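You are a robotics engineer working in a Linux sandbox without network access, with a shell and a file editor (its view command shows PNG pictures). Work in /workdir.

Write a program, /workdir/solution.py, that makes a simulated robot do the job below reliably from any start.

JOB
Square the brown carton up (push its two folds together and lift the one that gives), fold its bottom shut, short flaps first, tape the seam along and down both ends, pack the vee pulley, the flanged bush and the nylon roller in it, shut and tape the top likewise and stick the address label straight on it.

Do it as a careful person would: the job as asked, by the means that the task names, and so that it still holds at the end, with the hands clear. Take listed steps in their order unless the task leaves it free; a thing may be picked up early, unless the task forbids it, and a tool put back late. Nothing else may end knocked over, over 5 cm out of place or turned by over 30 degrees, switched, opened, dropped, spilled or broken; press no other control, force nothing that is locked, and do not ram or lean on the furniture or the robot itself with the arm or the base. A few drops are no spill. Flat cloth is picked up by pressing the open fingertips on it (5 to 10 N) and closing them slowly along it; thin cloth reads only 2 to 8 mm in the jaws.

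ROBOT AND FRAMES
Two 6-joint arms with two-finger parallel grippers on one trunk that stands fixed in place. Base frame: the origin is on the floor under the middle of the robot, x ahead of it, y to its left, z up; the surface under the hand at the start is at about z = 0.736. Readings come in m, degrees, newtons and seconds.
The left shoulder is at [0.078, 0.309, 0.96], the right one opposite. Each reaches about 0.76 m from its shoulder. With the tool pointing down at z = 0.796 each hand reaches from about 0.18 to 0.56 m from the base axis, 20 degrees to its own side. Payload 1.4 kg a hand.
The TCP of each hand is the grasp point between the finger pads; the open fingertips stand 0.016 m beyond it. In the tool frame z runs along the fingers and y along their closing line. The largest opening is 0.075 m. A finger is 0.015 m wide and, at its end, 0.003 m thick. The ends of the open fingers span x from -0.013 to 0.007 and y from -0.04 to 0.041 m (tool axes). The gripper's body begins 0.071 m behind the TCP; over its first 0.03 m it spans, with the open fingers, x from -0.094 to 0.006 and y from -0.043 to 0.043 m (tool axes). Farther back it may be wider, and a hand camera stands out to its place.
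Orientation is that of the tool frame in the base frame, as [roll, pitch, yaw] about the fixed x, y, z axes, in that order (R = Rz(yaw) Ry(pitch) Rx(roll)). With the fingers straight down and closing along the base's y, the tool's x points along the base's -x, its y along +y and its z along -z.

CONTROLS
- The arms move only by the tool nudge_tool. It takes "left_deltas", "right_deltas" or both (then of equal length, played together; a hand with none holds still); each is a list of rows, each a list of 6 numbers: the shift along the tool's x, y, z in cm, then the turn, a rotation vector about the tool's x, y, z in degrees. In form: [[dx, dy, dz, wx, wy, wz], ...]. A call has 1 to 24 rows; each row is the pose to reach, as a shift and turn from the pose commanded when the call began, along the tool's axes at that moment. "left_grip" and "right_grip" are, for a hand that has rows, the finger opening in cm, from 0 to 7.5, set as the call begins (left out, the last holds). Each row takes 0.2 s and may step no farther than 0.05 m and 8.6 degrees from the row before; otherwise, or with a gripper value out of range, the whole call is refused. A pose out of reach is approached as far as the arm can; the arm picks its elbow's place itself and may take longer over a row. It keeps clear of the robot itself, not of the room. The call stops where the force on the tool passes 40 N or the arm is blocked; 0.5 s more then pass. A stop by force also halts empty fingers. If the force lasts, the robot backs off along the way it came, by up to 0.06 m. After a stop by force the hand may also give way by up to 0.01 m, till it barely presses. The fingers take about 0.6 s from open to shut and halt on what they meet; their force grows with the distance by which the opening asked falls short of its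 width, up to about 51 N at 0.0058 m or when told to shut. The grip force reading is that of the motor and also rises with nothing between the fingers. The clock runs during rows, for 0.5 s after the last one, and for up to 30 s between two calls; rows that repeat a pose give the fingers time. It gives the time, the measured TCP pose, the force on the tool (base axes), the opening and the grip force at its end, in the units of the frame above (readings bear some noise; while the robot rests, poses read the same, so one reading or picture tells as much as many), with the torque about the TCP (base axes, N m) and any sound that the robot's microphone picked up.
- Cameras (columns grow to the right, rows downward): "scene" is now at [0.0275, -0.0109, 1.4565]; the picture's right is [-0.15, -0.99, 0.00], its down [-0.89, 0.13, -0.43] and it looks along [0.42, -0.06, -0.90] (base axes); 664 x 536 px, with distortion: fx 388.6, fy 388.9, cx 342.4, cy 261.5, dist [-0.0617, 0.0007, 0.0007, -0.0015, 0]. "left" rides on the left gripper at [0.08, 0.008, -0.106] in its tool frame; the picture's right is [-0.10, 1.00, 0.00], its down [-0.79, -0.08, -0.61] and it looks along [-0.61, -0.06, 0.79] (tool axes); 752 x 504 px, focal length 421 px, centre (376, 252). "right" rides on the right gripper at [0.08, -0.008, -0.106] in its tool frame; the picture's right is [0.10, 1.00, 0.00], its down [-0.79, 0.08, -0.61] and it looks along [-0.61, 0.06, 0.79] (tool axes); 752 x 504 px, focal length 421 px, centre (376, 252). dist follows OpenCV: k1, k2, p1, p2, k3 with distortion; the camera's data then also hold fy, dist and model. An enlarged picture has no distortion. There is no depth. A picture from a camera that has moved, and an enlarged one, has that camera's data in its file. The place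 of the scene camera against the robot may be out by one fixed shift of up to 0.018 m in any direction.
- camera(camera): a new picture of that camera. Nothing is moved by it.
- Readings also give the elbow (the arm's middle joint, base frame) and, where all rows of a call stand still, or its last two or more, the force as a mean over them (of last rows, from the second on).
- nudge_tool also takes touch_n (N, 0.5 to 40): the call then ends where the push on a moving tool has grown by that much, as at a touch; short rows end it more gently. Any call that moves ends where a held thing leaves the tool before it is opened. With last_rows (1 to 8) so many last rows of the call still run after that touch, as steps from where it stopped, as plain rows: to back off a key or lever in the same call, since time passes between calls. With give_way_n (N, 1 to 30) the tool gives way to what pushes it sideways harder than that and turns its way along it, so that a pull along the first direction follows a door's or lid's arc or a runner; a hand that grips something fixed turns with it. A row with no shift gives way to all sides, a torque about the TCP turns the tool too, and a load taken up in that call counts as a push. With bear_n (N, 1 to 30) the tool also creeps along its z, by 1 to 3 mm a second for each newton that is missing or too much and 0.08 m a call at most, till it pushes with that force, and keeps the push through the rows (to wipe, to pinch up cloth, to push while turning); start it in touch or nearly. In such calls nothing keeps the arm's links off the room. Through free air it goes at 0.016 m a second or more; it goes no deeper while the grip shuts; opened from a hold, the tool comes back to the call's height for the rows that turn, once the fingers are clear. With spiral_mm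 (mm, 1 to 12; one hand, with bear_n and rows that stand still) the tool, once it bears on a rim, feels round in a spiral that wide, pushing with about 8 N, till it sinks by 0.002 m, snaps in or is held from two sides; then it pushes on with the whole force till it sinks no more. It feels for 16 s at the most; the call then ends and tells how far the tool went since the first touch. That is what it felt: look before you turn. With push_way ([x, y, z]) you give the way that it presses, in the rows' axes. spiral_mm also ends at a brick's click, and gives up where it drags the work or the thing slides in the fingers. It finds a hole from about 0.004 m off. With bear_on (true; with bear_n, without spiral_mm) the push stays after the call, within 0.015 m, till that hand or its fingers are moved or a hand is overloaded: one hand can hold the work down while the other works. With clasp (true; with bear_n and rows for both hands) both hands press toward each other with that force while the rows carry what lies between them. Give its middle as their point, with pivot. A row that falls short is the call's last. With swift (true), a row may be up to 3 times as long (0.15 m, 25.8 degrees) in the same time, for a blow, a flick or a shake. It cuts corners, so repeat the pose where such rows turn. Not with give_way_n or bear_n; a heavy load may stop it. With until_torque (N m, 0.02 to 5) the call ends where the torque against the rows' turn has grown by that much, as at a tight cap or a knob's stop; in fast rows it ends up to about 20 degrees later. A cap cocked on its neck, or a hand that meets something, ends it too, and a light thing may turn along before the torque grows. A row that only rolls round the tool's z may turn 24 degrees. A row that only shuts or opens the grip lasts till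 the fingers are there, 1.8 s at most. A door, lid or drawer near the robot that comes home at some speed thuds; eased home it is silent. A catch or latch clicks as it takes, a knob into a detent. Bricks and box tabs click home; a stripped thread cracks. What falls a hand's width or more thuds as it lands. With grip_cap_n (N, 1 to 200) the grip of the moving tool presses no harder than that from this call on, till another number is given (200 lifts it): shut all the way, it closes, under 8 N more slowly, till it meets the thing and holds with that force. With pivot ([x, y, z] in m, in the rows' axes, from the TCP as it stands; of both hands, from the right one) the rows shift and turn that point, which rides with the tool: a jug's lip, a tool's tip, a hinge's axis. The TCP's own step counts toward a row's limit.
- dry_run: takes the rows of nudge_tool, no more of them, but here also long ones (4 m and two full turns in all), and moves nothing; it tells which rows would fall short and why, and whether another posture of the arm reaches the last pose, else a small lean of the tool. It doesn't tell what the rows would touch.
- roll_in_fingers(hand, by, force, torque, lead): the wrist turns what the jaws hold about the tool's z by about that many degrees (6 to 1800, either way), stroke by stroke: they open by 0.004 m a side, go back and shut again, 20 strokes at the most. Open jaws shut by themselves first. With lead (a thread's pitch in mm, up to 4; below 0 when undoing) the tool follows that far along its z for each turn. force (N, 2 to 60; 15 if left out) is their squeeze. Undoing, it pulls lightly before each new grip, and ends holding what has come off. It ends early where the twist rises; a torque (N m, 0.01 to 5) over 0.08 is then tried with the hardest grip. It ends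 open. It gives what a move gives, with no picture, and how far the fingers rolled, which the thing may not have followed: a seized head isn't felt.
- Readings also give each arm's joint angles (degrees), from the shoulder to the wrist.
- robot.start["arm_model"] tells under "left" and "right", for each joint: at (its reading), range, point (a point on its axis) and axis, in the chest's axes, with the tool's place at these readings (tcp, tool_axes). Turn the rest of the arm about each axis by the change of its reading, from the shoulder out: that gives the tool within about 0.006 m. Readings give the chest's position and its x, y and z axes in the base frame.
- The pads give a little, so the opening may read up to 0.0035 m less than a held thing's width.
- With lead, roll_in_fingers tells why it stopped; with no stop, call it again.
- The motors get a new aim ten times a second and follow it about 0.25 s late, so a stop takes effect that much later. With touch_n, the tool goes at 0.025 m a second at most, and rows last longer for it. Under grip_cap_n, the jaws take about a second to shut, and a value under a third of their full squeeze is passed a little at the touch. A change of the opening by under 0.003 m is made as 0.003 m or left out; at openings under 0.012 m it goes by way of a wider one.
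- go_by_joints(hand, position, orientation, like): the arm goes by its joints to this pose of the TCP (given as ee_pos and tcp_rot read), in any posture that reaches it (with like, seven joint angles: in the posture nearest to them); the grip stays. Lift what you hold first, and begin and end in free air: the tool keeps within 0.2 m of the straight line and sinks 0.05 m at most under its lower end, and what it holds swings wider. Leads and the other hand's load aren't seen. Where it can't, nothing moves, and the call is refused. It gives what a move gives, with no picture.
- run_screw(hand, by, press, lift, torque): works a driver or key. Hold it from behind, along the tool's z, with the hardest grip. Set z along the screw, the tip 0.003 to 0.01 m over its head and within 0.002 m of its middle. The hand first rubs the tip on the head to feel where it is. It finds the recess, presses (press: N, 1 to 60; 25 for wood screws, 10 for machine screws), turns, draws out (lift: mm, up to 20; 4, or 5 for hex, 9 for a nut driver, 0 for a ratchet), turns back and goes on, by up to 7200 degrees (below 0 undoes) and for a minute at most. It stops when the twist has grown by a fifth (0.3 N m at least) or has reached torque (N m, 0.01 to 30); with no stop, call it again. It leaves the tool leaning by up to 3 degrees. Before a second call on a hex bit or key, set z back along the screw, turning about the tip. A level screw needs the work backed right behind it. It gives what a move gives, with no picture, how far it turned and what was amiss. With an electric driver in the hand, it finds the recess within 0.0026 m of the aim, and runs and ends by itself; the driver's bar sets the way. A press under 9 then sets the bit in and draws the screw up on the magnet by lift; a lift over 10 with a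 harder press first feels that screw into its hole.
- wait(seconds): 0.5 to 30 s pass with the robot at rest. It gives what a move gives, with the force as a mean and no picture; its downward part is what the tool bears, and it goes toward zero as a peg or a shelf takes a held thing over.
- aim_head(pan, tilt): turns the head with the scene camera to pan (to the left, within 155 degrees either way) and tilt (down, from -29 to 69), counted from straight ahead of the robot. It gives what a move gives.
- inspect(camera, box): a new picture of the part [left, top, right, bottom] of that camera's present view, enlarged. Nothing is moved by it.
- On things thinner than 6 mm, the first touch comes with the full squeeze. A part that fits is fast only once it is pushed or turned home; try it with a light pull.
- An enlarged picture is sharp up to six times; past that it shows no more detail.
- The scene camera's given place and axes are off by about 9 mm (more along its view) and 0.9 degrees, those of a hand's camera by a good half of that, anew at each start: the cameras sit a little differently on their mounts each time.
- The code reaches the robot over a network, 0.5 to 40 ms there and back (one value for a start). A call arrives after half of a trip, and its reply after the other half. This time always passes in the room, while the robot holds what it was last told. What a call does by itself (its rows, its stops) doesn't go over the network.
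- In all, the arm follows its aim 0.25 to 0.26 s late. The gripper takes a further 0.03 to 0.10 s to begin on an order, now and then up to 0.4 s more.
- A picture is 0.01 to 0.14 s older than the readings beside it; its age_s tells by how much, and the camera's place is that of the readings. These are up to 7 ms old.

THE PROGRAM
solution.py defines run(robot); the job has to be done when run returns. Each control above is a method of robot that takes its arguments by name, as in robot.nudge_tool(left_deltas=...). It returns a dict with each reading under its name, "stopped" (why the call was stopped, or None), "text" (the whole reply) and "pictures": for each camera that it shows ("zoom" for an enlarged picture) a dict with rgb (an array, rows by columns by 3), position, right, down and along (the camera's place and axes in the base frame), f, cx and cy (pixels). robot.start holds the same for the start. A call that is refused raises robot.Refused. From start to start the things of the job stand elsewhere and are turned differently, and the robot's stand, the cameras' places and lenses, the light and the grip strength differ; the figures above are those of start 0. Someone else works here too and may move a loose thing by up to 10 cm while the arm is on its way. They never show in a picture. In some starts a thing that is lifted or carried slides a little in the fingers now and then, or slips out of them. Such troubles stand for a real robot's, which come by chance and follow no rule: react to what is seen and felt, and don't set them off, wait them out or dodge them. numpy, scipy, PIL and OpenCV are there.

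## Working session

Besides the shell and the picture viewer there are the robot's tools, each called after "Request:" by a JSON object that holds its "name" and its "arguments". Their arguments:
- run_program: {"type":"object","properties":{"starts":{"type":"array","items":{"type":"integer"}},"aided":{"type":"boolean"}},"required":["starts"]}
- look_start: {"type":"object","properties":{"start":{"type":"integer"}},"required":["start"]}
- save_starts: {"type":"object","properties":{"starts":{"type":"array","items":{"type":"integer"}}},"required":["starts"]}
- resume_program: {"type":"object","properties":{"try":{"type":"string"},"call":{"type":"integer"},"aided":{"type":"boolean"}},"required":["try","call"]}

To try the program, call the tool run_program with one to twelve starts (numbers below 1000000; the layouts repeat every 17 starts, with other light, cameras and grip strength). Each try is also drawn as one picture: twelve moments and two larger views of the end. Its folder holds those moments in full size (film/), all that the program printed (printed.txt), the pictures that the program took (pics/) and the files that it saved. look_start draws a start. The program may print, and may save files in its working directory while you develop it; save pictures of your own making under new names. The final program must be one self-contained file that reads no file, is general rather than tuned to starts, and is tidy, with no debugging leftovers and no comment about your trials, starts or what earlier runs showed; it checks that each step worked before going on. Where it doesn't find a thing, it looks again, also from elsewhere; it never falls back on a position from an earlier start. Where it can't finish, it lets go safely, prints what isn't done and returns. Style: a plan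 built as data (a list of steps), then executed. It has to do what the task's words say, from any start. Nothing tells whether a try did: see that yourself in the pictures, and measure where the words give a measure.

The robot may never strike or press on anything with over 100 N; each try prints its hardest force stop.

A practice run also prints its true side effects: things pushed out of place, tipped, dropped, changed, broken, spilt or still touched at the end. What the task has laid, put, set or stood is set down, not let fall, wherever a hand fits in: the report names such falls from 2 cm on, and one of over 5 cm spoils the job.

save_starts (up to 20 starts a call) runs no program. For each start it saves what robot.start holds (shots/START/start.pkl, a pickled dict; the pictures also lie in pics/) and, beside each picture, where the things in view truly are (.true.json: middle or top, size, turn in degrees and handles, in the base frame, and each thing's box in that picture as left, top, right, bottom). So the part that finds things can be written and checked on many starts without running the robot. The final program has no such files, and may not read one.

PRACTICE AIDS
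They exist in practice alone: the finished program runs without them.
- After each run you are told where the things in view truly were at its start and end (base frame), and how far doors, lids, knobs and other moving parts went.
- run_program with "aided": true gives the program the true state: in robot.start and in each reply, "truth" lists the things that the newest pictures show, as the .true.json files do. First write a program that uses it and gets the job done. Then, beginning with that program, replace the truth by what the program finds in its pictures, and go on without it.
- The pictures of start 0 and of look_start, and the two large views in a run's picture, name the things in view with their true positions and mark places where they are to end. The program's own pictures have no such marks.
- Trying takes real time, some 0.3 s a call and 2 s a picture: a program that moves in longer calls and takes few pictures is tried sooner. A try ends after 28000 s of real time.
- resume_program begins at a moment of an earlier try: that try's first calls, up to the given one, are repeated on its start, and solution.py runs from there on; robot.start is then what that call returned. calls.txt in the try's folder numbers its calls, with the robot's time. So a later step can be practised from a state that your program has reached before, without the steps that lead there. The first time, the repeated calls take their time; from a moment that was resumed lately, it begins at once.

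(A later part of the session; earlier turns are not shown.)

Request:
{"name": "run_program", "arguments": {"starts": [2000,2001,2002,2003,2004,2005,2006,2007,2008,2009,2010,2011]}}

```text
start 2000: the program ran to its end; ended at 1553 s after 809 calls; force stops 0; side effects: none; picture: runs/112_start2000/film.png
truly, at the start (base frame, m): brown carton middle [0.49, -0.152, 0.747], turned -104.0 degrees; vee pulley middle [0.536, 0.012, 0.759], turned -84.0 degrees; brown carton inside top [0.45, -0.142, 0.824], turned -104.0 degrees; flanged bush middle [0.382, 0.175, 0.76], turned -149.0 degrees; nylon roller middle [0.461, 0.062, 0.761], turned 162.0 degrees; address label middle [0.643, 0.116, 0.82], turned -96.0 degrees; brown carton front bottom flap middle [0.407, -0.132, 0.747], turned to 0.0 degrees (shut 90.0, open 0.0); brown carton left bottom flap middle [0.417, -0.103, 0.754], turned to 0.0 degrees (shut 90.0, open 0.0); brown carton back bottom flap middle [0.371, -0.277, 0.756], turned to 0.0 degrees (shut 90.0, open 0.0); brown carton left wall middle [0.498, -0.123, 0.754], turned to 2.0 degrees (shut 90.0, open 0.0); brown carton back wall middle [0.455, -0.298, 0.756], turned to 178.0 degrees (shut 90.0, open 0.0); top nut middle [0.468, 0.51, 0.752], turned 90.0 degrees; brown carton left top flap middle [0.578, -0.142, 0.754], turned to 0.0 degrees (shut 90.0, open 0.0); brown carton front top flap middle [0.574, -0.172, 0.747], turned to 0.0 degrees (shut 90.0, open 0.0); strip guide middle [0.443, 0.665, 0.751], turned -84.0 degrees; brown carton back top flap middle [0.539, -0.318, 0.756], turned to 0.0 degrees (shut 90.0, open 0.0)
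truly, at the end (base frame, m): brown carton middle [0.431, -0.12, 0.795], turned 147.0 degrees; nylon roller middle [0.436, -0.03, 0.768], turned 162.0 degrees; address label middle [0.489, -0.025, 0.845], turned -123.0 degrees; top nut middle [0.468, 0.51, 0.752], turned 90.0 degrees; die spring middle [0.573, 0.47, 0.77], turned -90.0 degrees; red tape gun middle [0.528, -0.52, 0.774], turned 5.0 degrees; strip guide middle [0.443, 0.665, 0.751], turned -84.0 degrees; backing plate middle [0.563, 0.59, 0.755], turned -93.0 degrees; headed punch middle [0.663, 0.535, 0.783], turned -90.0 degrees; headed punch middle [0.663, 0.585, 0.783], turned -90.0 degrees
truly, parts that move: brown carton front bottom flap turns from 90 (shut) to 0 (open) degrees: 0 at the start, 0 to 90.6 on the way, 90 at the end; brown carton left bottom flap turns from 90 (shut) to 0 (open) degrees: 0 at the start, -4.8 to 159.1 on the way, 89.7 at the end; brown carton back bottom flap turns from 90 (shut) to 0 (open) degrees: 0 at the start, -19.2 to 90.6 on the way, 90 at the end; brown carton left wall turns from 90 (shut) to 0 (open) degrees: 2 at the start, 2 to 135 on the way, 87.8 at the end; brown carton back wall turns from 90 (shut) to 0 (open) degrees: 178 at the start, 45 to 178 on the way, 92.2 at the end; brown carton left top flap turns from 90 (shut) to 0 (open) degrees: 0 at the start, -1.4 to 139.8 on the way, 90 at the end; brown carton front top flap turns from 90 (shut) to 0 (open) degrees: 0 at the start, -1.3 to 90.3 on the way, 90.2 at the end; brown carton back top flap turns from 90 (shut) to 0 (open) degrees: 0 at the start, -1.2 to 90.3 on the way, 90.3 at the end
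Attempt 1 to lay the tape gun ready did not work: a thing has slipped out of the fingers.
Attempt 1 to fold the bottom's short flaps did not work: the short flaps do not stay down.
Attempt 1 to tape the bottom did not work: the gun has slipped in the fingers.
Attempt 2 to tape the bottom did not work: the gun has slipped in the fingers.
Attempt 1 to pack the flanged bush did not work: a thing has slipped out of the fingers.
The carton is packed, taped and labelled.

start 2001: the program ran to its end; ended at 1395 s after 716 calls; force stops 0; side effects: none; picture: runs/112_start2001/film.png
truly, at the start (base frame, m): brown carton middle [0.52, -0.141, 0.75], turned -87.0 degrees; vee pulley middle [0.545, 0.205, 0.763], turned -44.0 degrees; brown carton inside top [0.478, -0.143, 0.827], turned -87.0 degrees; flanged bush middle [0.379, 0.166, 0.764], turned -139.0 degrees; nylon roller middle [0.642, 0.016, 0.765], turned 109.0 degrees; address label middle [0.635, 0.12, 0.824], turned -87.0 degrees; brown carton left bottom flap middle [0.436, -0.115, 0.757], turned to 0.0 degrees (shut 90.0, open 0.0); brown carton front bottom flap middle [0.433, -0.145, 0.75], turned to 0.0 degrees (shut 90.0, open 0.0); brown carton back bottom flap middle [0.441, -0.295, 0.759], turned to 0.0 degrees (shut 90.0, open 0.0); brown carton left wall middle [0.518, -0.111, 0.757], turned to 2.0 degrees (shut 90.0, open 0.0); brown carton back wall middle [0.527, -0.29, 0.759], turned to 178.0 degrees (shut 90.0, open 0.0); brown carton left top flap middle [0.6, -0.107, 0.757], turned to 0.0 degrees (shut 90.0, open 0.0); brown carton front top flap middle [0.606, -0.136, 0.75], turned to 0.0 degrees (shut 90.0, open 0.0); brown carton back top flap middle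 [0.613, -0.286, 0.759], turned to 0.0 degrees (shut 90.0, open 0.0); label feeder middle [0.668, 0.122, 0.786], turned -87.0 degrees
truly, at the end (base frame, m): brown carton middle [0.431, -0.147, 0.798], turned 143.0 degrees; vee pulley middle [0.532, -0.127, 0.77], turned -68.0 degrees; flanged bush middle [0.48, -0.093, 0.769], turned -156.0 degrees; nylon roller middle [0.44, -0.064, 0.772], turned 101.0 degrees; address label middle [0.498, -0.052, 0.849], turned -127.0 degrees; top nut middle [0.441, 0.531, 0.756], turned 93.0 degrees; die spring middle [0.548, 0.496, 0.774], turned -87.0 degrees; strip guide middle [0.408, 0.685, 0.754], turned -81.0 degrees; backing plate middle [0.532, 0.616, 0.759], turned -90.0 degrees; headed punch middle [0.634, 0.566, 0.786], turned -87.0 degrees; red tape gun middle [0.574, -0.551, 0.778], turned 12.0 degrees; headed punch middle [0.632, 0.616, 0.786], turned -87.0 degrees; punch block middle [0.633, 0.591, 0.763], turned -87.0 degrees
truly, parts that move: brown carton left bottom flap turns from 90 (shut) to 0 (open) degrees: 0 at the start, -4.6 to 160.6 on the way, 89.7 at the end; brown carton front bottom flap turns from 90 (shut) to 0 (open) degrees: 0 at the start, -0.5 to 90.8 on the way, 90 at the end; brown carton back bottom flap turns from 90 (shut) to 0 (open) degrees: 0 at the start, -19.3 to 90.6 on the way, 90 at the end; brown carton left wall turns from 90 (shut) to 0 (open) degrees: 2 at the start, 2 to 135 on the way, 88.7 at the end; brown carton back wall turns from 90 (shut) to 0 (open) degrees: 178 at the start, 45 to 178 on the way, 91.3 at the end; brown carton left top flap turns from 90 (shut) to 0 (open) degrees: 0 at the start, -0.8 to 139.8 on the way, 89.9 at the end; brown carton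 front top flap turns from 90 (shut) to 0 (open) degrees: 0 at the start, -1.6 to 90.4 on the way, 90.2 at the end; brown carton back top flap turns from 90 (shut) to 0 (open) degrees: 0 at the start, -0.6 to 90.2 on the way, 90.2 at the end
Attempt 1 to make room for the carton did not work: the nylon roller has been moved.
Attempt 2 to make room for the carton did not work: the nylon roller has been moved.
Attempt 1 to pack the flanged bush did not work: a thing has slipped out of the fingers.
Attempt 1 to pack the nylon roller did not work: the fingers missed the nylon roller.
The carton is packed, taped and labelled.

start 2002: the program ran to its end; ended at 40 s after 60 calls; force stops 0; side effects: none; picture: runs/112_start2002/film.png
truly, at the start (base frame, m): brown carton middle [0.385, -0.176, 0.736], turned -78.0 degrees; vee pulley middle [0.522, 0.014, 0.748], turned -162.0 degrees; brown carton inside top [0.344, -0.185, 0.813], turned -78.0 degrees; flanged bush middle [0.355, 0.097, 0.749], turned 72.0 degrees; nylon roller middle [0.602, 0.048, 0.75], turned -131.0 degrees; address label middle [0.466, 0.186, 0.81], turned -70.0 degrees; die spring middle [0.45, 0.508, 0.759], turned -86.0 degrees; top nut middle [0.343, 0.54, 0.741], turned 94.0 degrees; brown carton left bottom flap middle [0.298, -0.164, 0.743], turned to 0.0 degrees (shut 90.0, open 0.0); brown carton front bottom flap middle [0.301, -0.194, 0.736], turned to 0.0 degrees (shut 90.0, open 0.0); brown carton left wall middle [0.379, -0.146, 0.743], turned to 2.0 degrees (shut 90.0, open 0.0); backing plate middle [0.432, 0.627, 0.744], turned -89.0 degrees; headed punch middle [0.535, 0.579, 0.772], turned -86.0 degrees; punch block middle [0.533, 0.604, 0.748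], turned -86.0 degrees; brown carton left top flap middle [0.459, -0.129, 0.743], turned to 0.0 degrees (shut 90.0, open 0.0); strip guide middle [0.306, 0.693, 0.74], turned -80.0 degrees
truly, at the end (base frame, m): vee pulley middle [0.522, 0.014, 0.748], turned -162.0 degrees; brown carton inside top [0.344, -0.185, 0.813], turned -78.0 degrees; flanged bush middle [0.355, 0.097, 0.749], turned 72.0 degrees; nylon roller middle [0.602, 0.048, 0.75], turned -131.0 degrees; address label middle [0.466, 0.186, 0.81], turned -70.0 degrees; die spring middle [0.45, 0.508, 0.759], turned -86.0 degrees; top nut middle [0.343, 0.54, 0.741], turned 94.0 degrees; brown carton back bottom flap middle [0.333, -0.341, 0.745], turned to 0.0 degrees (shut 90.0, open 0.0); headed punch middle [0.535, 0.579, 0.772], turned -86.0 degrees; backing plate middle [0.432, 0.627, 0.744], turned -89.0 degrees; label feeder middle [0.497, 0.198, 0.772], turned -70.0 degrees; headed punch middle [0.532, 0.629, 0.772], turned -86.0 degrees; brown carton back wall middle [0.418, -0.322, 0.745], turned to 178.0 degrees (shut 90.0, open 0.0); punch block middle [0.533, 0.604, 0.748], turned -86.0 degrees; red tape gun middle [0.513, -0.578, 0.763], turned 17.0 degrees; strip guide middle [0.306, 0.693, 0.74], turned -80.0 degrees
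truly, parts that move: brown carton left bottom flap turns from 90 (shut) to 0 (open) degrees: 0 at the start, 0 to 0 on the way, 0 at the end; brown carton front bottom flap turns from 90 (shut) to 0 (open) degrees: 0 at the start, 0 to 0 on the way, 0 at the end; brown carton left wall turns from 90 (shut) to 0 (open) degrees: 2 at the start, 2 to 2 on the way, 2 at the end; brown carton left top flap turns from 90 (shut) to 0 (open) degrees: 0 at the start, 0 to 0 on the way, 0 at the end; brown carton back bottom flap turns from 90 (shut) to 0 (open) degrees: 0 at the start, 0 to 0 on the way, 0 at the end; brown carton back wall turns from 90 (shut) to 0 (open) degrees: 178 at the start, 178 to 178 on the way, 178 at the end
Attempt 1 to learn where cameras and fingers are did not work: the leaflet is not to be seen.
Attempt 2 to learn where cameras and fingers are did not work: the leaflet is not to be seen.
Attempt 3 to learn where cameras and fingers are did not work: the leaflet is not to be seen.
Attempt 4 to learn where cameras and fingers are did not work: the leaflet is not to be seen.
Attempt 5 to learn where cameras and fingers are did not work: the leaflet is not to be seen.
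Attempt 6 to learn where cameras and fingers are did not work: the leaflet is not to be seen.
Attempt 7 to learn where cameras and fingers are did not work: the leaflet is not to be seen.
Attempt 8 to learn where cameras and fingers are did not work: the leaflet is not to be seen.
Could not learn where cameras and fingers are: the leaflet is not to be seen. Also not done: find the things, make room for the carton, push the carton's folds together and lift one, bend the carton open, stand it bottom up, set it square, lay the tape gun ready, fold the bottom's short flaps, fold the bottom's first long flap, fold the bottom's second long flap, tape the bottom, tip the carton on its end, tip it on its bottom, open the top wide, pack the vee pulley, pack the flanged bush, pack the nylon roller, fold the top's short flaps, fold the top's first long flap, fold the top's second long flap, tape the top, put the tape gun back, stick the label on, make sure that the label is straight.

start 2003: the program ran to its end; ended at 1389 s after 706 calls; force stops 0; side effects: none; picture: runs/112_start2003/film.png
truly, at the start (base frame, m): brown carton middle [0.435, -0.175, 0.734], turned -84.0 degrees; vee pulley middle [0.313, 0.13, 0.746], turned -100.0 degrees; brown carton inside top [0.393, -0.18, 0.811], turned -84.0 degrees; flanged bush middle [0.455, 0.051, 0.747], turned 112.0 degrees; nylon roller middle [0.555, -0.031, 0.748], turned 145.0 degrees; address label middle [0.486, 0.188, 0.807], turned -100.0 degrees; brown carton left bottom flap middle [0.349, -0.154, 0.74], turned to 0.0 degrees (shut 90.0, open 0.0); brown carton front bottom flap middle [0.349, -0.185, 0.734], turned to 0.0 degrees (shut 90.0, open 0.0); brown carton left wall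 middle [0.431, -0.146, 0.74], turned to 2.0 degrees (shut 90.0, open 0.0); label feeder middle [0.519, 0.183, 0.77], turned -100.0 degrees; brown carton back bottom flap middle [0.365, -0.334, 0.743], turned to 0.0 degrees (shut 90.0, open 0.0); brown carton left top flap middle [0.513, -0.137, 0.74], turned to 0.0 degrees (shut 90.0, open 0.0); brown carton back wall middle [0.45, -0.325, 0.743], turned to 178.0 degrees (shut 90.0, open 0.0); brown carton front top flap middle [0.52, -0.166, 0.734], turned to 0.0 degrees (shut 90.0, open 0.0); brown carton back top flap middle [0.536, -0.315, 0.743], turned to 0.0 degrees (shut 90.0, open 0.0)
truly, at the end (base frame, m): brown carton middle [0.396, -0.168, 0.782], turned 141.0 degrees; nylon roller middle [0.404, -0.084, 0.755], turned 117.0 degrees; address label middle [0.465, -0.081, 0.832], turned -128.0 degrees; die spring middle [0.441, 0.486, 0.757], turned -84.0 degrees; top nut middle [0.333, 0.515, 0.739], turned 96.0 degrees; headed punch middle [0.524, 0.56, 0.77], turned -84.0 degrees; backing plate middle [0.419, 0.604, 0.742], turned -87.0 degrees; headed punch middle [0.519, 0.61, 0.77], turned -84.0 degrees; punch block middle [0.522, 0.585, 0.746], turned -84.0 degrees; strip guide middle [0.292, 0.667, 0.738], turned -78.0 degrees; label feeder middle [0.519, 0.183, 0.77], turned -100.0 degrees
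truly, parts that move: brown carton left bottom flap turns from 90 (shut) to 0 (open) degrees: 0 at the start, -4.6 to 158 on the way, 89.7 at the end; brown carton front bottom flap turns from 90 (shut) to 0 (open) degrees: 0 at the start, -0.3 to 90.5 on the way, 90 at the end; brown carton left wall turns from 90 (shut) to 0 (open) degrees: 2 at the start, 2 to 135 on the way, 87.6 at the end; brown carton back bottom flap turns from 90 (shut) to 0 (open) degrees: 0 at the start, -20.8 to 90.5 on the way, 90 at the end; brown carton left top flap turns from 90 (shut) to 0 (open) degrees: 0 at the start, -1.5 to 139.8 on the way, 90 at the end; brown carton back wall turns from 90 (shut) to 0 (open) degrees: 178 at the start, 45 to 178 on the way, 92.4 at the end; brown carton front top flap turns from 90 (shut) to 0 (open) degrees: 0 at the start, -1.1 to 90.4 on the way, 90.2 at the end; brown carton back top flap turns from 90 (shut) to 0 (open) degrees: 0 at the start, -1.8 to 90.3 on the way, 90.3 at the end
Attempt 1 to make room for the carton did not work: the fingers missed the vee pulley.
Attempt 1 to pack the flanged bush did not work: a thing has slipped out of the fingers.
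The carton is packed, taped and labelled.

start 2004: the program ran to its end; ended at 1537 s after 961 calls; force stops 0; side effects: none; picture: runs/112_start2004/film.png
truly, at the start (base frame, m): brown carton middle [0.494, -0.17, 0.732], turned -57.0 degrees; vee pulley middle [0.344, -0.015, 0.744], turned 47.0 degrees; brown carton inside top [0.459, -0.193, 0.808], turned -57.0 degrees; flanged bush middle [0.392, 0.083, 0.745], turned 37.0 degrees; nylon roller middle [0.347, 0.16, 0.746], turned 145.0 degrees; address label middle [0.556, 0.063, 0.805], turned -102.0 degrees; brown carton left bottom flap middle [0.409, -0.189, 0.738], turned to 0.0 degrees (shut 90.0, open 0.0); brown carton front bottom flap middle [0.422, -0.217, 0.732], turned to 0.0 degrees (shut 90.0, open 0.0); brown carton left wall middle [0.478, -0.145, 0.738], turned to 2.0 degrees (shut 90.0, open 0.0); brown carton back bottom flap middle [0.504, -0.343, 0.741], turned to 0.0 degrees (shut 90.0, open 0.0); brown carton left top flap middle [0.547, -0.1, 0.738], turned to 0.0 degrees (shut 90.0, open 0.0); label feeder middle [0.588, 0.056, 0.767], turned -102.0 degrees; brown carton back wall middle [0.576, -0.296, 0.741], turned to 178.0 degrees (shut 90.0, open 0.0); brown carton front top flap middle [0.567, -0.123, 0.732], turned to 0.0 degrees (shut 90.0, open 0.0); brown carton back top flap middle [0.648, -0.249, 0.741], turned to 0.0 degrees (shut 90.0, open 0.0); die spring middle [0.485, 0.448, 0.755], turned -87.0 degrees
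truly, at the end (base frame, m): brown carton middle [0.357, -0.17, 0.78], turned 133.0 degrees; vee pulley middle [0.456, -0.171, 0.751], turned 46.0 degrees; brown carton inside top [0.413, -0.117, 0.738], turned 133.0 degrees; flanged bush middle [0.413, -0.119, 0.749], turned 25.0 degrees; nylon roller middle [0.328, 0.126, 0.752], turned 156.0 degrees; address label middle [0.556, 0.063, 0.805], turned -102.0 degrees; top nut middle [0.378, 0.483, 0.737], turned 93.0 degrees; die spring middle [0.485, 0.448, 0.755], turned -87.0 degrees; red tape gun middle [0.46, -0.547, 0.759], turned 41.0 degrees; backing plate middle [0.47, 0.567, 0.74], turned -90.0 degrees; strip guide middle [0.347, 0.637, 0.735], turned -81.0 degrees; headed punch middle [0.572, 0.517, 0.767], turned -87.0 degrees; headed punch middle [0.57, 0.567, 0.767], turned -87.0 degrees; brown carton front top flap middle [0.358, -0.17, 0.866], turned to 0.4 degrees (shut 90.0, open 0.0); punch block middle [0.571, 0.542, 0.744], turned -87.0 degrees; brown carton left top flap middle [0.485, -0.193, 0.862], turned to -0.5 degrees (shut 90.0, open 0.0)
truly, parts that move: brown carton left bottom flap turns from 90 (shut) to 0 (open) degrees: 0 at the start, -4.3 to 157.8 on the way, 90 at the end; brown carton front bottom flap turns from 90 (shut) to 0 (open) degrees: 0 at the start, -0.1 to 90.5 on the way, 90.3 at the end; brown carton left wall turns from 90 (shut) to 0 (open) degrees: 2 at the start, 2 to 135 on the way, 87.5 at the end; brown carton back bottom flap turns from 90 (shut) to 0 (open) degrees: 0 at the start, -18.7 to 90.4 on the way, 90.3 at the end; brown carton left top flap turns from 90 (shut) to 0 (open) degrees: 0 at the start, -0.9 to 0 on the way, -0.5 at the end; brown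 carton back wall turns from 90 (shut) to 0 (open) degrees: 178 at the start, 45 to 178 on the way, 92.5 at the end; brown carton front top flap turns from 90 (shut) to 0 (open) degrees: 0 at the start, -0.7 to 3.6 on the way, 0.4 at the end; brown carton back top flap turns from 90 (shut) to 0 (open) degrees: 0 at the start, -1.3 to 3.6 on the way, 0.1 at the end
Attempt 1 to pack the nylon roller did not work: the fingers missed the nylon roller.
Attempt 2 to pack the nylon roller did not work: the nylon roller is not to be seen.
Attempt 3 to pack the nylon roller did not work: the nylon roller is not to be seen.
Attempt 4 to pack the nylon roller did not work: the nylon roller is not to be seen.
Attempt 5 to pack the nylon roller did not work: the nylon roller is not to be seen.
Attempt 6 to pack the nylon roller did not work: the nylon roller is not to be seen.
Attempt 7 to pack the nylon roller did not work: the nylon roller is not to be seen.
Attempt 8 to pack the nylon roller did not work: the nylon roller is not to be seen.
Could not pack the nylon roller: the nylon roller is not to be seen. Also not done: fold the top's short flaps, fold the top's first long flap, fold the top's second long flap, tape the top, put the tape gun back, stick the label on, make sure that the label is straight.

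start 2005: the program ran to its end; ended at 1355 s after 687 calls; force stops 0; side effects: none; picture: runs/112_start2005/film.png
truly, at the start (base frame, m): vee pulley middle [0.353, -0.112, 0.746], turned -144.0 degrees; brown carton inside top [0.488, -0.235, 0.811], turned -132.0 degrees; flanged bush middle [0.542, 0.141, 0.747], turned 5.0 degrees; nylon roller middle [0.394, 0.21, 0.748], turned 155.0 degrees; address label middle [0.629, 0.028, 0.807], turned -103.0 degrees; brown carton back bottom flap middle [0.355, -0.318, 0.743], turned to 0.0 degrees (shut 90.0, open 0.0); brown carton front bottom flap middle [0.455, -0.206, 0.734], turned to 0.0 degrees (shut 90.0, open 0.0); brown carton left bottom flap middle [0.478, -0.186, 0.741], turned to 0.0 degrees (shut 90.0, open 0.0); brown carton back wall middle [0.419, -0.375, 0.743], turned to 178.0 degrees (shut 90.0, open 0.0); brown carton left wall middle [0.539, -0.241, 0.741], turned to 2.0 degrees (shut 90.0, open 0.0); brown carton back top flap middle [0.484, -0.433, 0.743], turned to 0.0 degrees (shut 90.0, open 0.0); brown carton front top flap middle [0.583, -0.321, 0.734], turned to 0.0 degrees (shut 90.0, open 0.0); brown carton left top flap middle [0.601, -0.296, 0.741], turned to 0.0 degrees (shut 90.0, open 0.0); label feeder middle [0.662, 0.021, 0.77], turned -103.0 degrees; die spring middle [0.524, 0.406, 0.757], turned -91.0 degrees; top nut middle [0.42, 0.448, 0.739], turned 89.0 degrees
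truly, at the end (base frame, m): brown carton middle [0.372, -0.2, 0.782], turned 133.0 degrees; vee pulley middle [0.47, -0.198, 0.754], turned -136.0 degrees; nylon roller middle [0.395, -0.116, 0.756], turned 123.0 degrees; address label middle [0.454, -0.121, 0.833], turned -137.0 degrees; top nut middle [0.42, 0.448, 0.739], turned 89.0 degrees; die spring middle [0.524, 0.406, 0.757], turned -91.0 degrees; strip guide middle [0.399, 0.604, 0.738], turned -85.0 degrees; backing plate middle [0.517, 0.526, 0.742], turned -94.0 degrees; headed punch middle [0.616, 0.469, 0.77], turned -91.0 degrees; headed punch middle [0.617, 0.519, 0.77], turned -91.0 degrees; punch block middle [0.616, 0.494, 0.746], turned -91.0 degrees; red tape gun middle [0.511, -0.667, 0.761], turned -15.0 degrees; brown carton front top flap middle [0.4, -0.174, 0.83], turned to 90.2 degrees (shut 90.0, open 0.0)
truly, parts that move: brown carton back bottom flap turns from 90 (shut) to 0 (open) degrees: 0 at the start, -18 to 90.5 on the way, 90 at the end; brown carton front bottom flap turns from 90 (shut) to 0 (open) degrees: 0 at the start, -0.3 to 90.5 on the way, 90 at the end; brown carton left bottom flap turns from 90 (shut) to 0 (open) degrees: 0 at the start, -3 to 159.3 on the way, 89.7 at the end; brown carton back wall turns from 90 (shut) to 0 (open) degrees: 178 at the start, 45 to 178 on the way, 92.4 at the end; brown carton left wall turns from 90 (shut) to 0 (open) degrees: 2 at the start, 2 to 135 on the way, 87.6 at the end; brown carton back top flap turns from 90 (shut) to 0 (open) degrees: 0 at the start, -0.4 to 89.2 on the way, 89.2 at the end; brown carton front top flap turns from 90 (shut) to 0 (open) degrees: 0 at the start, -0.8 to 90.3 on the way, 90.2 at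 the end; brown carton left top flap turns from 90 (shut) to 0 (open) degrees: 0 at the start, -1 to 139.8 on the way, 89.9 at the end
Attempt 1 to make room for the carton did not work: a thing has slipped out of the fingers.
Attempt 1 to pack the vee pulley did not work: the fingers missed the vee pulley.
The carton is packed, taped and labelled.

start 2006: the program ran to its end; ended at 1553 s after 787 calls; force stops 0; side effects: none; picture: runs/112_start2006/film.png
truly, at the start (base frame, m): brown carton middle [0.361, -0.171, 0.737], turned -105.0 degrees; vee pulley middle [0.318, 0.02, 0.749], turned -1.0 degrees; brown carton inside top [0.32, -0.159, 0.814], turned -105.0 degrees; flanged bush middle [0.392, 0.043, 0.75], turned -118.0 degrees; nylon roller middle [0.286, 0.132, 0.751], turned 162.0 degrees; address label middle [0.454, 0.148, 0.811], turned -85.0 degrees; brown carton left bottom flap middle [0.289, -0.12, 0.744], turned to 0.0 degrees (shut 90.0, open 0.0); top nut middle [0.36, 0.482, 0.742], turned 87.0 degrees; brown carton front bottom flap middle [0.278, -0.148, 0.737], turned to 0.0 degrees (shut 90.0, open 0.0); brown carton left wall middle [0.369, -0.141, 0.744], turned to 2.0 degrees (shut 90.0, open 0.0); die spring middle [0.463, 0.437, 0.76], turned -93.0 degrees; brown carton back bottom flap middle [0.238, -0.292, 0.746], turned to 0.0 degrees (shut 90.0, open 0.0); brown carton left top flap middle [0.448, -0.163, 0.744], turned to 0.0 degrees (shut 90.0, open 0.0); brown carton back wall middle [0.321, -0.315, 0.746], turned to 178.0 degrees (shut 90.0, open 0.0); brown carton front top flap middle [0.444, -0.194, 0.737], turned to 0.0 degrees (shut 90.0, open 0.0); backing plate middle [0.459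, 0.557, 0.745], turned -96.0 degrees
truly, at the end (base frame, m): brown carton middle [0.339, -0.221, 0.785], turned 136.0 degrees; nylon roller middle [0.354, -0.138, 0.759], turned -145.0 degrees; address label middle [0.411, -0.138, 0.835], turned -136.0 degrees; top nut middle [0.36, 0.482, 0.742], turned 87.0 degrees; die spring middle [0.463, 0.437, 0.76], turned -93.0 degrees; red tape gun middle [0.387, -0.553, 0.764], turned 0.0 degrees; backing plate middle [0.459, 0.557, 0.745], turned -96.0 degrees; headed punch middle [0.556, 0.497, 0.773], turned -93.0 degrees; strip guide middle [0.342, 0.638, 0.741], turned -87.0 degrees; headed punch middle [0.558, 0.547, 0.773], turned -93.0 degrees; punch block middle [0.557, 0.522, 0.749], turned -93.0 degrees; label feeder middle [0.487, 0.15, 0.773], turned -85.0 degrees; brown carton front top flap middle [0.366, -0.194, 0.833], turned to 90.2 degrees (shut 90.0, open 0.0); brown carton left top flap middle [0.439, -0.212, 0.83], turned to 90.0 degrees (shut 90.0, open 0.0)
truly, parts that move: brown carton left bottom flap turns from 90 (shut) to 0 (open) degrees: 0 at the start, -5.4 to 158.4 on the way, 89.7 at the end; brown carton front bottom flap turns from 90 (shut) to 0 (open) degrees: 0 at the start, -0.4 to 90.5 on the way, 90 at the end; brown carton left wall turns from 90 (shut) to 0 (open) degrees: 2 at the start, 2 to 135 on the way, 87.7 at the end; brown carton back bottom flap turns from 90 (shut) to 0 (open) degrees: 0 at the start, -16.3 to 90.4 on the way, 90 at the end; brown carton left top flap turns from 90 (shut) to 0 (open) degrees: 0 at the start, -1.2 to 139.8 on the way, 90 at the end; brown carton back wall turns from 90 (shut) to 0 (open) degrees: 178 at the start, 45 to 178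 on the way, 92.3 at the end; brown carton front top flap turns from 90 (shut) to 0 (open) degrees: 0 at the start, -2.4 to 90.3 on the way, 90.2 at the end; brown carton back top flap turns from 90 (shut) to 0 (open) degrees: 0 at the start, -2 to 90.3 on the way, 90.3 at the end
Attempt 1 to tape the top did not work: the gun has slipped in the fingers.
Attempt 2 to tape the top did not work: the gun has slipped in the fingers.
The carton is packed, taped and labelled.

start 2007: the program ran to its end; ended at 1389 s after 708 calls; force stops 0; side effects: none; picture: runs/112_start2007/film.png
truly, at the start (base frame, m): brown carton middle [0.49, -0.159, 0.745], turned -65.0 degrees; vee pulley middle [0.414, 0.057, 0.757], turned 175.0 degrees; brown carton inside top [0.452, -0.177, 0.821], turned -65.0 degrees; flanged bush middle [0.535, 0.022, 0.758], turned -169.0 degrees; nylon roller middle [0.341, -0.032, 0.759], turned 177.0 degrees; address label middle [0.506, 0.164, 0.818], turned -95.0 degrees; brown carton left bottom flap middle [0.403, -0.167, 0.751], turned to 0.0 degrees (shut 90.0, open 0.0); brown carton front bottom flap middle [0.412, -0.196, 0.745], turned to 0.0 degrees (shut 90.0, open 0.0); brown carton left wall middle [0.477, -0.132, 0.751], turned to 2.0 degrees (shut 90.0, open 0.0); top nut middle [0.449, 0.536, 0.75], turned 88.0 degrees; brown carton back bottom flap middle [0.476, -0.331, 0.754], turned to 0.0 degrees (shut 90.0, open 0.0); die spring middle [0.553, 0.493, 0.768], turned -92.0 degrees; brown carton left top flap middle [0.552, -0.097, 0.751], turned to 0.0 degrees (shut 90.0, open 0.0); brown carton front top flap middle [0.568, -0.122, 0.745], turned to 0.0 degrees (shut 90.0, open 0.0);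 brown carton back wall middle [0.554, -0.295, 0.754], turned to 178.0 degrees (shut 90.0, open 0.0); strip guide middle [0.428, 0.692, 0.748], turned -86.0 degrees
truly, at the end (base frame, m): brown carton middle [0.393, -0.136, 0.793], turned 140.0 degrees; nylon roller middle [0.407, -0.054, 0.766], turned -173.0 degrees; address label middle [0.462, -0.05, 0.843], turned -130.0 degrees; top nut middle [0.449, 0.536, 0.75], turned 88.0 degrees; die spring middle [0.553, 0.493, 0.768], turned -92.0 degrees; red tape gun middle [0.499, -0.593, 0.772], turned -3.0 degrees; backing plate middle [0.546, 0.614, 0.753], turned -95.0 degrees; headed punch middle [0.644, 0.556, 0.78], turned -92.0 degrees; label feeder middle [0.539, 0.161, 0.78], turned -95.0 degrees
truly, parts that move: brown carton left bottom flap turns from 90 (shut) to 0 (open) degrees: 0 at the start, -5.1 to 159.4 on the way, 89.7 at the end; brown carton front bottom flap turns from 90 (shut) to 0 (open) degrees: 0 at the start, 0 to 90.6 on the way, 90 at the end; brown carton left wall turns from 90 (shut) to 0 (open) degrees: 2 at the start, 2 to 135 on the way, 88 at the end; brown carton back bottom flap turns from 90 (shut) to 0 (open) degrees: 0 at the start, -19.5 to 90.6 on the way, 90 at the end; brown carton left top flap turns from 90 (shut) to 0 (open) degrees: 0 at the start, -1.1 to 139.8 on the way, 90 at the end; brown carton front top flap turns from 90 (shut) to 0 (open) degrees: 0 at the start, -2.1 to 90.3 on the way, 90.2 at the end; brown carton back wall turns from 90 (shut) to 0 (open) degrees: 178 at the start, 45 to 178 on the way, 92 at the end; brown carton back top flap turns from 90 (shut) to 0 (open) degrees: 0 at the start, -2.7 to 90.3 on the way, 90.3 at the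 end
Attempt 1 to tape the top did not work: the gun has slipped in the fingers.
The carton is packed, taped and labelled.

start 2008: the program ran to its end; ended at 42 s after 60 calls; force stops 0; side effects: none; picture: runs/112_start2008/film.png
truly, at the start (base frame, m): brown carton middle [0.432, -0.128, 0.738], turned -128.0 degrees; vee pulley middle [0.494, 0.066, 0.75], turned 146.0 degrees; brown carton inside top [0.399, -0.102, 0.814], turned -128.0 degrees; flanged bush middle [0.532, 0.156, 0.751], turned 103.0 degrees; nylon roller middle [0.389, 0.07, 0.752], turned -55.0 degrees; address label middle [0.642, 0.051, 0.811], turned -98.0 degrees; brown carton back bottom flap middle [0.272, -0.192, 0.747], turned to 0.0 degrees (shut 90.0, open 0.0); brown carton front bottom flap middle [0.364, -0.074, 0.738], turned to 0.0 degrees (shut 90.0, open 0.0); brown carton left bottom flap middle [0.386, -0.053, 0.744], turned to 0.0 degrees (shut 90.0, open 0.0); brown carton back wall middle [0.339, -0.245, 0.747], turned to 178.0 degrees (shut 90.0, open 0.0); brown carton left wall middle [0.451, -0.104, 0.744], turned to 2.0 degrees (shut 90.0, open 0.0); brown carton back top flap middle [0.407, -0.299, 0.747], turned to 0.0 degrees (shut 90.0, open 0.0); brown carton front top flap middle [0.5, -0.181, 0.738], turned to 0.0 degrees (shut 90.0, open 0.0); brown carton left top flap middle [0.516, -0.155, 0.744], turned to 0.0 degrees (shut 90.0, open 0.0); label feeder middle [0.675, 0.046, 0.773], turned -98.0 degrees; die spring middle [0.546, 0.507, 0.761], turned -96.0 degrees
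truly, at the end (base frame, m): brown carton middle [0.432, -0.128, 0.738], turned -128.0 degrees; vee pulley middle [0.494, 0.066, 0.75], turned 146.0 degrees; brown carton inside top [0.399, -0.102, 0.814], turned -128.0 degrees; flanged bush middle [0.532, 0.156, 0.751], turned 103.0 degrees; nylon roller middle [0.389, 0.07, 0.752], turned -55.0 degrees; address label middle [0.642, 0.051, 0.811], turned -98.0 degrees; red tape gun middle [0.4, -0.515, 0.765], turned 11.0 degrees; top nut middle [0.446, 0.558, 0.743], turned 84.0 degrees; die spring middle [0.546, 0.507, 0.761], turned -96.0 degrees; brown carton back top flap middle [0.407, -0.299, 0.747], turned to 0.0 degrees (shut 90.0, open 0.0); brown carton back wall middle [0.339, -0.245, 0.747], turned to 178.0 degrees (shut 90.0, open 0.0); backing plate middle [0.549, 0.628, 0.746], turned -99.0 degrees; strip guide middle [0.438, 0.715, 0.741], turned -90.0 degrees; headed punch middle [0.643, 0.562, 0.773], turned -96.0 degrees; brown carton back bottom flap middle [0.272, -0.192, 0.747], turned to 0.0 degrees (shut 90.0, open 0.0)
truly, parts that move: brown carton back bottom flap turns from 90 (shut) to 0 (open) degrees: 0 at the start, 0 to 0 on the way, 0 at the end; brown carton front bottom flap turns from 90 (shut) to 0 (open) degrees: 0 at the start, 0 to 0 on the way, 0 at the end; brown carton left bottom flap turns from 90 (shut) to 0 (open) degrees: 0 at the start, 0 to 0 on the way, 0 at the end; brown carton back wall turns from 90 (shut) to 0 (open) degrees: 178 at the start, 178 to 178 on the way, 178 at the end; brown carton left wall turns from 90 (shut) to 0 (open) degrees: 2 at the start, 2 to 2 on the way, 2 at the end; brown carton back top flap turns from 90 (shut) to 0 (open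) degrees: 0 at the start, 0 to 0 on the way, 0 at the end; brown carton front top flap turns from 90 (shut) to 0 (open) degrees: 0 at the start, 0 to 0 on the way, 0 at the end; brown carton left top flap turns from 90 (shut) to 0 (open) degrees: 0 at the start, 0 to 0 on the way, 0 at the end
Attempt 1 to learn where cameras and fingers are did not work: the leaflet is not to be seen.
Attempt 2 to learn where cameras and fingers are did not work: the leaflet is not to be seen.
Attempt 3 to learn where cameras and fingers are did not work: the leaflet is not to be seen.
Attempt 4 to learn where cameras and fingers are did not work: the leaflet is not to be seen.
Attempt 5 to learn where cameras and fingers are did not work: the leaflet is not to be seen.
Attempt 6 to learn where cameras and fingers are did not work: the leaflet is not to be seen.
Attempt 7 to learn where cameras and fingers are did not work: the leaflet is not to be seen.
Attempt 8 to learn where cameras and fingers are did not work: the leaflet is not to be seen.
Could not learn where cameras and fingers are: the leaflet is not to be seen. Also not done: find the things, make room for the carton, push the carton's folds together and lift one, bend the carton open, stand it bottom up, set it square, lay the tape gun ready, fold the bottom's short flaps, fold the bottom's first long flap, fold the bottom's second long flap, tape the bottom, tip the carton on its end, tip it on its bottom, open the top wide, pack the vee pulley, pack the flanged bush, pack the nylon roller, fold the top's short flaps, fold the top's first long flap, fold the top's second long flap, tape the top, put the tape gun back, stick the label on, make sure that the label is straight.

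start 2009: the program ran to its end; ended at 1285 s after 637 calls; force stops 0; side effects: none; picture: runs/112_start2009/film.png
truly, at the start (base frame, m): brown carton middle [0.385, -0.142, 0.734], turned -52.0 degrees; vee pulley middle [0.491, 0.166, 0.746], turned -12.0 degrees; brown carton inside top [0.352, -0.168, 0.811], turned -52.0 degrees; flanged bush middle [0.367, 0.164, 0.747], turned -21.0 degrees; nylon roller middle [0.445, 0.047, 0.748], turned -92.0 degrees; address label middle [0.592, 0.098, 0.807], turned -95.0 degrees; brown carton left bottom flap middle [0.302, -0.169, 0.74], turned to 0.0 degrees (shut 90.0, open 0.0); brown carton front bottom flap middle [0.317, -0.195, 0.734], turned to 0.0 degrees (shut 90.0, open 0.0); brown carton left wall middle [0.367, -0.118, 0.74], turned to 2.0 degrees (shut 90.0, open 0.0); brown carton left top flap middle [0.432, -0.068, 0.74], turned to 0.0 degrees (shut 90.0, open 0.0); top nut middle [0.4, 0.504, 0.739], turned 88.0 degrees; brown carton back bottom flap middle [0.409, -0.314, 0.743], turned to 0.0 degrees (shut 90.0, open 0.0); brown carton front top flap middle [0.454, -0.089, 0.734], turned to 0.0 degrees (shut 90.0, open 0.0); brown carton back wall middle [0.477, -0.261, 0.743], turned to 178.0 degrees (shut 90.0, open 0.0); die spring middle [0.504, 0.461, 0.757], turned -92.0 degrees; brown carton back top flap middle [0.546, -0.208, 0.743], turned to 0.0 degrees (shut 90.0, open 0.0)
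truly, at the end (base frame, m): brown carton middle [0.397, -0.172, 0.782], turned 137.0 degrees; nylon roller middle [0.415, -0.086, 0.755], turned -101.0 degrees; address label middle [0.472, -0.089, 0.832], turned -134.0 degrees; top nut middle [0.4, 0.504, 0.739], turned 88.0 degrees; die spring middle [0.504, 0.461, 0.757], turned -92.0 degrees; backing plate middle [0.498, 0.581, 0.742], turned -95.0 degrees; strip guide middle [0.381, 0.66, 0.738], turned -86.0 degrees; headed punch middle [0.596, 0.523, 0.77], turned -92.0 degrees; headed punch middle [0.598, 0.573, 0.77], turned -92.0 degrees; punch block middle [0.597, 0.548, 0.746], turned -92.0 degrees; red tape gun middle [0.547, -0.607, 0.761], turned 5.0 degrees
truly, parts that move: brown carton left bottom flap turns from 90 (shut) to 0 (open) degrees: 0 at the start, -4.5 to 157.5 on the way, 89.7 at the end; brown carton front bottom flap turns from 90 (shut) to 0 (open) degrees: 0 at the start, -0.2 to 90.5 on the way, 90 at the end; brown carton left wall turns from 90 (shut) to 0 (open) degrees: 2 at the start, 2 to 135 on the way, 87.5 at the end; brown carton left top flap turns from 90 (shut) to 0 (open) degrees: 0 at the start, -1.3 to 139.8 on the way, 90 at the end; brown carton back bottom flap turns from 90 (shut) to 0 (open) degrees: 0 at the start, -18.1 to 90.5 on the way, 90 at the end; brown carton front top flap turns from 90 (shut) to 0 (open) degrees: 0 at the start, -1.7 to 90.3 on the way, 90.2 at the end; brown carton back wall turns from 90 (shut) to 0 (open) degrees: 178 at the start, 45 to 178 on the way, 92.5 at the end; brown carton back top flap turns from 90 (shut) to 0 (open) degrees: 0 at the start, -1.7 to 90.3 on the way, 90.3 at the end
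The carton is packed, taped and labelled.

start 2010: the program ran to its end; ended at 1353 s after 671 calls; force stops 0; side effects: none; picture: runs/112_start2010/film.png
truly, at the start (base frame, m): brown carton middle [0.47, -0.172, 0.741], turned -72.0 degrees; vee pulley middle [0.386, 0.186, 0.754], turned 57.0 degrees; brown carton inside top [0.43, -0.185, 0.818], turned -72.0 degrees; flanged bush middle [0.326, 0.038, 0.755], turned -100.0 degrees; nylon roller middle [0.331, -0.042, 0.756], turned -72.0 degrees; address label middle [0.488, 0.109, 0.815], turned -93.0 degrees; brown carton left bottom flap middle [0.383, -0.168, 0.748], turned to 0.0 degrees (shut 90.0, open 0.0); brown carton front bottom flap middle [0.388, -0.198, 0.741], turned to 0.0 degrees (shut 90.0, open 0.0); brown carton back bottom flap middle [0.433, -0.341, 0.751], turned to 0.0 degrees (shut 90.0, open 0.0); brown carton left wall middle [0.461, -0.143, 0.748], turned to 2.0 degrees (shut 90.0, open 0.0); label feeder middle [0.521, 0.107, 0.777], turned -93.0 degrees; brown carton back wall middle [0.516, -0.315, 0.751], turned to 178.0 degrees (shut 90.0, open 0.0); brown carton left top flap middle [0.54, -0.118, 0.748], turned to 0.0 degrees (shut 90.0, open 0.0); brown carton front top flap middle [0.553, -0.146, 0.741], turned to 0.0 degrees (shut 90.0, open 0.0); brown carton back top flap middle [0.598, -0.289, 0.751], turned to 0.0 degrees (shut 90.0, open 0.0); die spring middle [0.45, 0.416, 0.765], turned -85.0 degrees
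truly, at the end (base frame, m): brown carton middle [0.349, -0.204, 0.79], turned 128.0 degrees; nylon roller middle [0.377, -0.122, 0.763], turned -60.0 degrees; address label middle [0.436, -0.133, 0.84], turned -143.0 degrees; top nut middle [0.342, 0.447, 0.747], turned 95.0 degrees; die spring middle [0.45, 0.416, 0.765], turned -85.0 degrees; backing plate middle [0.43, 0.535, 0.75], turned -88.0 degrees; headed punch middle [0.534, 0.489, 0.777], turned -85.0 degrees; strip guide middle [0.304, 0.6, 0.745], turned -79.0 degrees; headed punch middle [0.53, 0.539, 0.777], turned -85.0 degrees; punch block middle [0.532, 0.514, 0.754], turned -85.0 degrees; red tape gun middle [0.506, -0.627, 0.769], turned 6.0 degrees; die shoe middle [0.399, 0.723, 0.764], turned -85.0 degrees; brown carton front top flap middle [0.379, -0.18, 0.838], turned to 90.2 degrees (shut 90.0, open 0.0); brown carton left top flap middle [0.449, -0.209, 0.834], turned to 90.0 degrees (shut 90.0, open 0.0)
truly, parts that move: brown carton left bottom flap turns from 90 (shut) to 0 (open) degrees: 0 at the start, -4 to 159.5 on the way, 89.7 at the end; brown carton front bottom flap turns from 90 (shut) to 0 (open) degrees: 0 at the start, -0.1 to 90.5 on the way, 90 at the end; brown carton back bottom flap turns from 90 (shut) to 0 (open) degrees: 0 at the start, -18.7 to 90.5 on the way, 90 at the end; brown carton left wall turns from 90 (shut) to 0 (open) degrees: 2 at the start, 2 to 135 on the way, 87.6 at the end; brown carton back wall turns from 90 (shut) to 0 (open) degrees: 178 at the start, 45 to 178 on the way, 92.4 at the end; brown carton left top flap turns from 90 (shut) to 0 (open) degrees: 0 at the start, -0.9 to 139.8 on the way, 90 at the end; brown carton front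 top flap turns from 90 (shut) to 0 (open) degrees: 0 at the start, -1.7 to 90.3 on the way, 90.2 at the end; brown carton back top flap turns from 90 (shut) to 0 (open) degrees: 0 at the start, -0.5 to 90.3 on the way, 90.3 at the end
The carton is packed, taped and labelled.

start 2011: the program ran to its end; ended at 1331 s after 673 calls; force stops 0; side effects: none; picture: runs/112_start2011/film.png
truly, at the start (base frame, m): brown carton middle [0.365, -0.149, 0.737], turned -80.0 degrees; vee pulley middle [0.61, -0.086, 0.75], turned -20.0 degrees; brown carton inside top [0.324, -0.156, 0.814], turned -80.0 degrees; flanged bush middle [0.465, 0.014, 0.751], turned 117.0 degrees; nylon roller middle [0.327, 0.071, 0.752], turned 84.0 degrees; address label middle [0.592, 0.102, 0.811], turned -99.0 degrees; brown carton front bottom flap middle [0.28, -0.164, 0.737], turned to 0.0 degrees (shut 90.0, open 0.0); brown carton back wall middle [0.391, -0.296, 0.747], turned to 178.0 degrees (shut 90.0, open 0.0); brown carton back bottom flap middle [0.306, -0.311, 0.747], turned to 0.0 degrees (shut 90.0, open 0.0); brown carton left wall middle [0.36, -0.119, 0.744], turned to 2.0 degrees (shut 90.0, open 0.0); brown carton left bottom flap middle [0.279, -0.133, 0.744], turned to 0.0 degrees (shut 90.0, open 0.0); brown carton front top flap middle [0.45, -0.133, 0.737], turned to 0.0 degrees (shut 90.0, open 0.0); brown carton left top flap middle [0.441, -0.105, 0.744], turned to 0.0 degrees (shut 90.0, open 0.0); brown carton back top flap middle [0.476, -0.281, 0.747], turned to 0.0 degrees (shut 90.0, open 0.0); label feeder middle [0.624, 0.097, 0.773], turned -99.0 degrees; red tape gun middle [0.542, -0.516, 0.765], turned 34.0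 degrees
truly, at the end (base frame, m): brown carton middle [0.389, -0.134, 0.786], turned 136.0 degrees; nylon roller middle [0.405, -0.049, 0.759], turned 80.0 degrees; address label middle [0.464, -0.05, 0.836], turned -134.0 degrees; top nut middle [0.354, 0.498, 0.743], turned 96.0 degrees; die spring middle [0.463, 0.469, 0.761], turned -84.0 degrees; backing plate middle [0.441, 0.587, 0.746], turned -87.0 degrees; headed punch middle [0.546, 0.543, 0.773], turned -84.0 degrees; headed punch middle [0.54, 0.593, 0.773], turned -84.0 degrees; punch block middle [0.543, 0.568, 0.75], turned -84.0 degrees; red tape gun middle [0.542, -0.52, 0.765], turned 34.0 degrees
truly, parts that move: brown carton front bottom flap turns from 90 (shut) to 0 (open) degrees: 0 at the start, -0.4 to 90.5 on the way, 90 at the end; brown carton back wall turns from 90 (shut) to 0 (open) degrees: 178 at the start, 45 to 178 on the way, 92.4 at the end; brown carton back bottom flap turns from 90 (shut) to 0 (open) degrees: 0 at the start, -18.9 to 90.5 on the way, 90 at the end; brown carton left wall turns from 90 (shut) to 0 (open) degrees: 2 at the start, 2 to 135 on the way, 87.6 at the end; brown carton left bottom flap turns from 90 (shut) to 0 (open) degrees: 0 at the start, -6.3 to 156.8 on the way, 89.7 at the end; brown carton front top flap turns from 90 (shut) to 0 (open) degrees: 0 at the start, -1.9 to 90.3 on the way, 90.2 at the end; brown carton left top flap turns from 90 (shut) to 0 (open) degrees: 0 at the start, -1 to 139.8 on the way, 90 at the end; brown carton back top flap turns from 90 (shut) to 0 (open) degrees: 0 at the start, -1.3 to 90.3 on the way, 90.3 at the end
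The carton is packed, taped and labelled.
```

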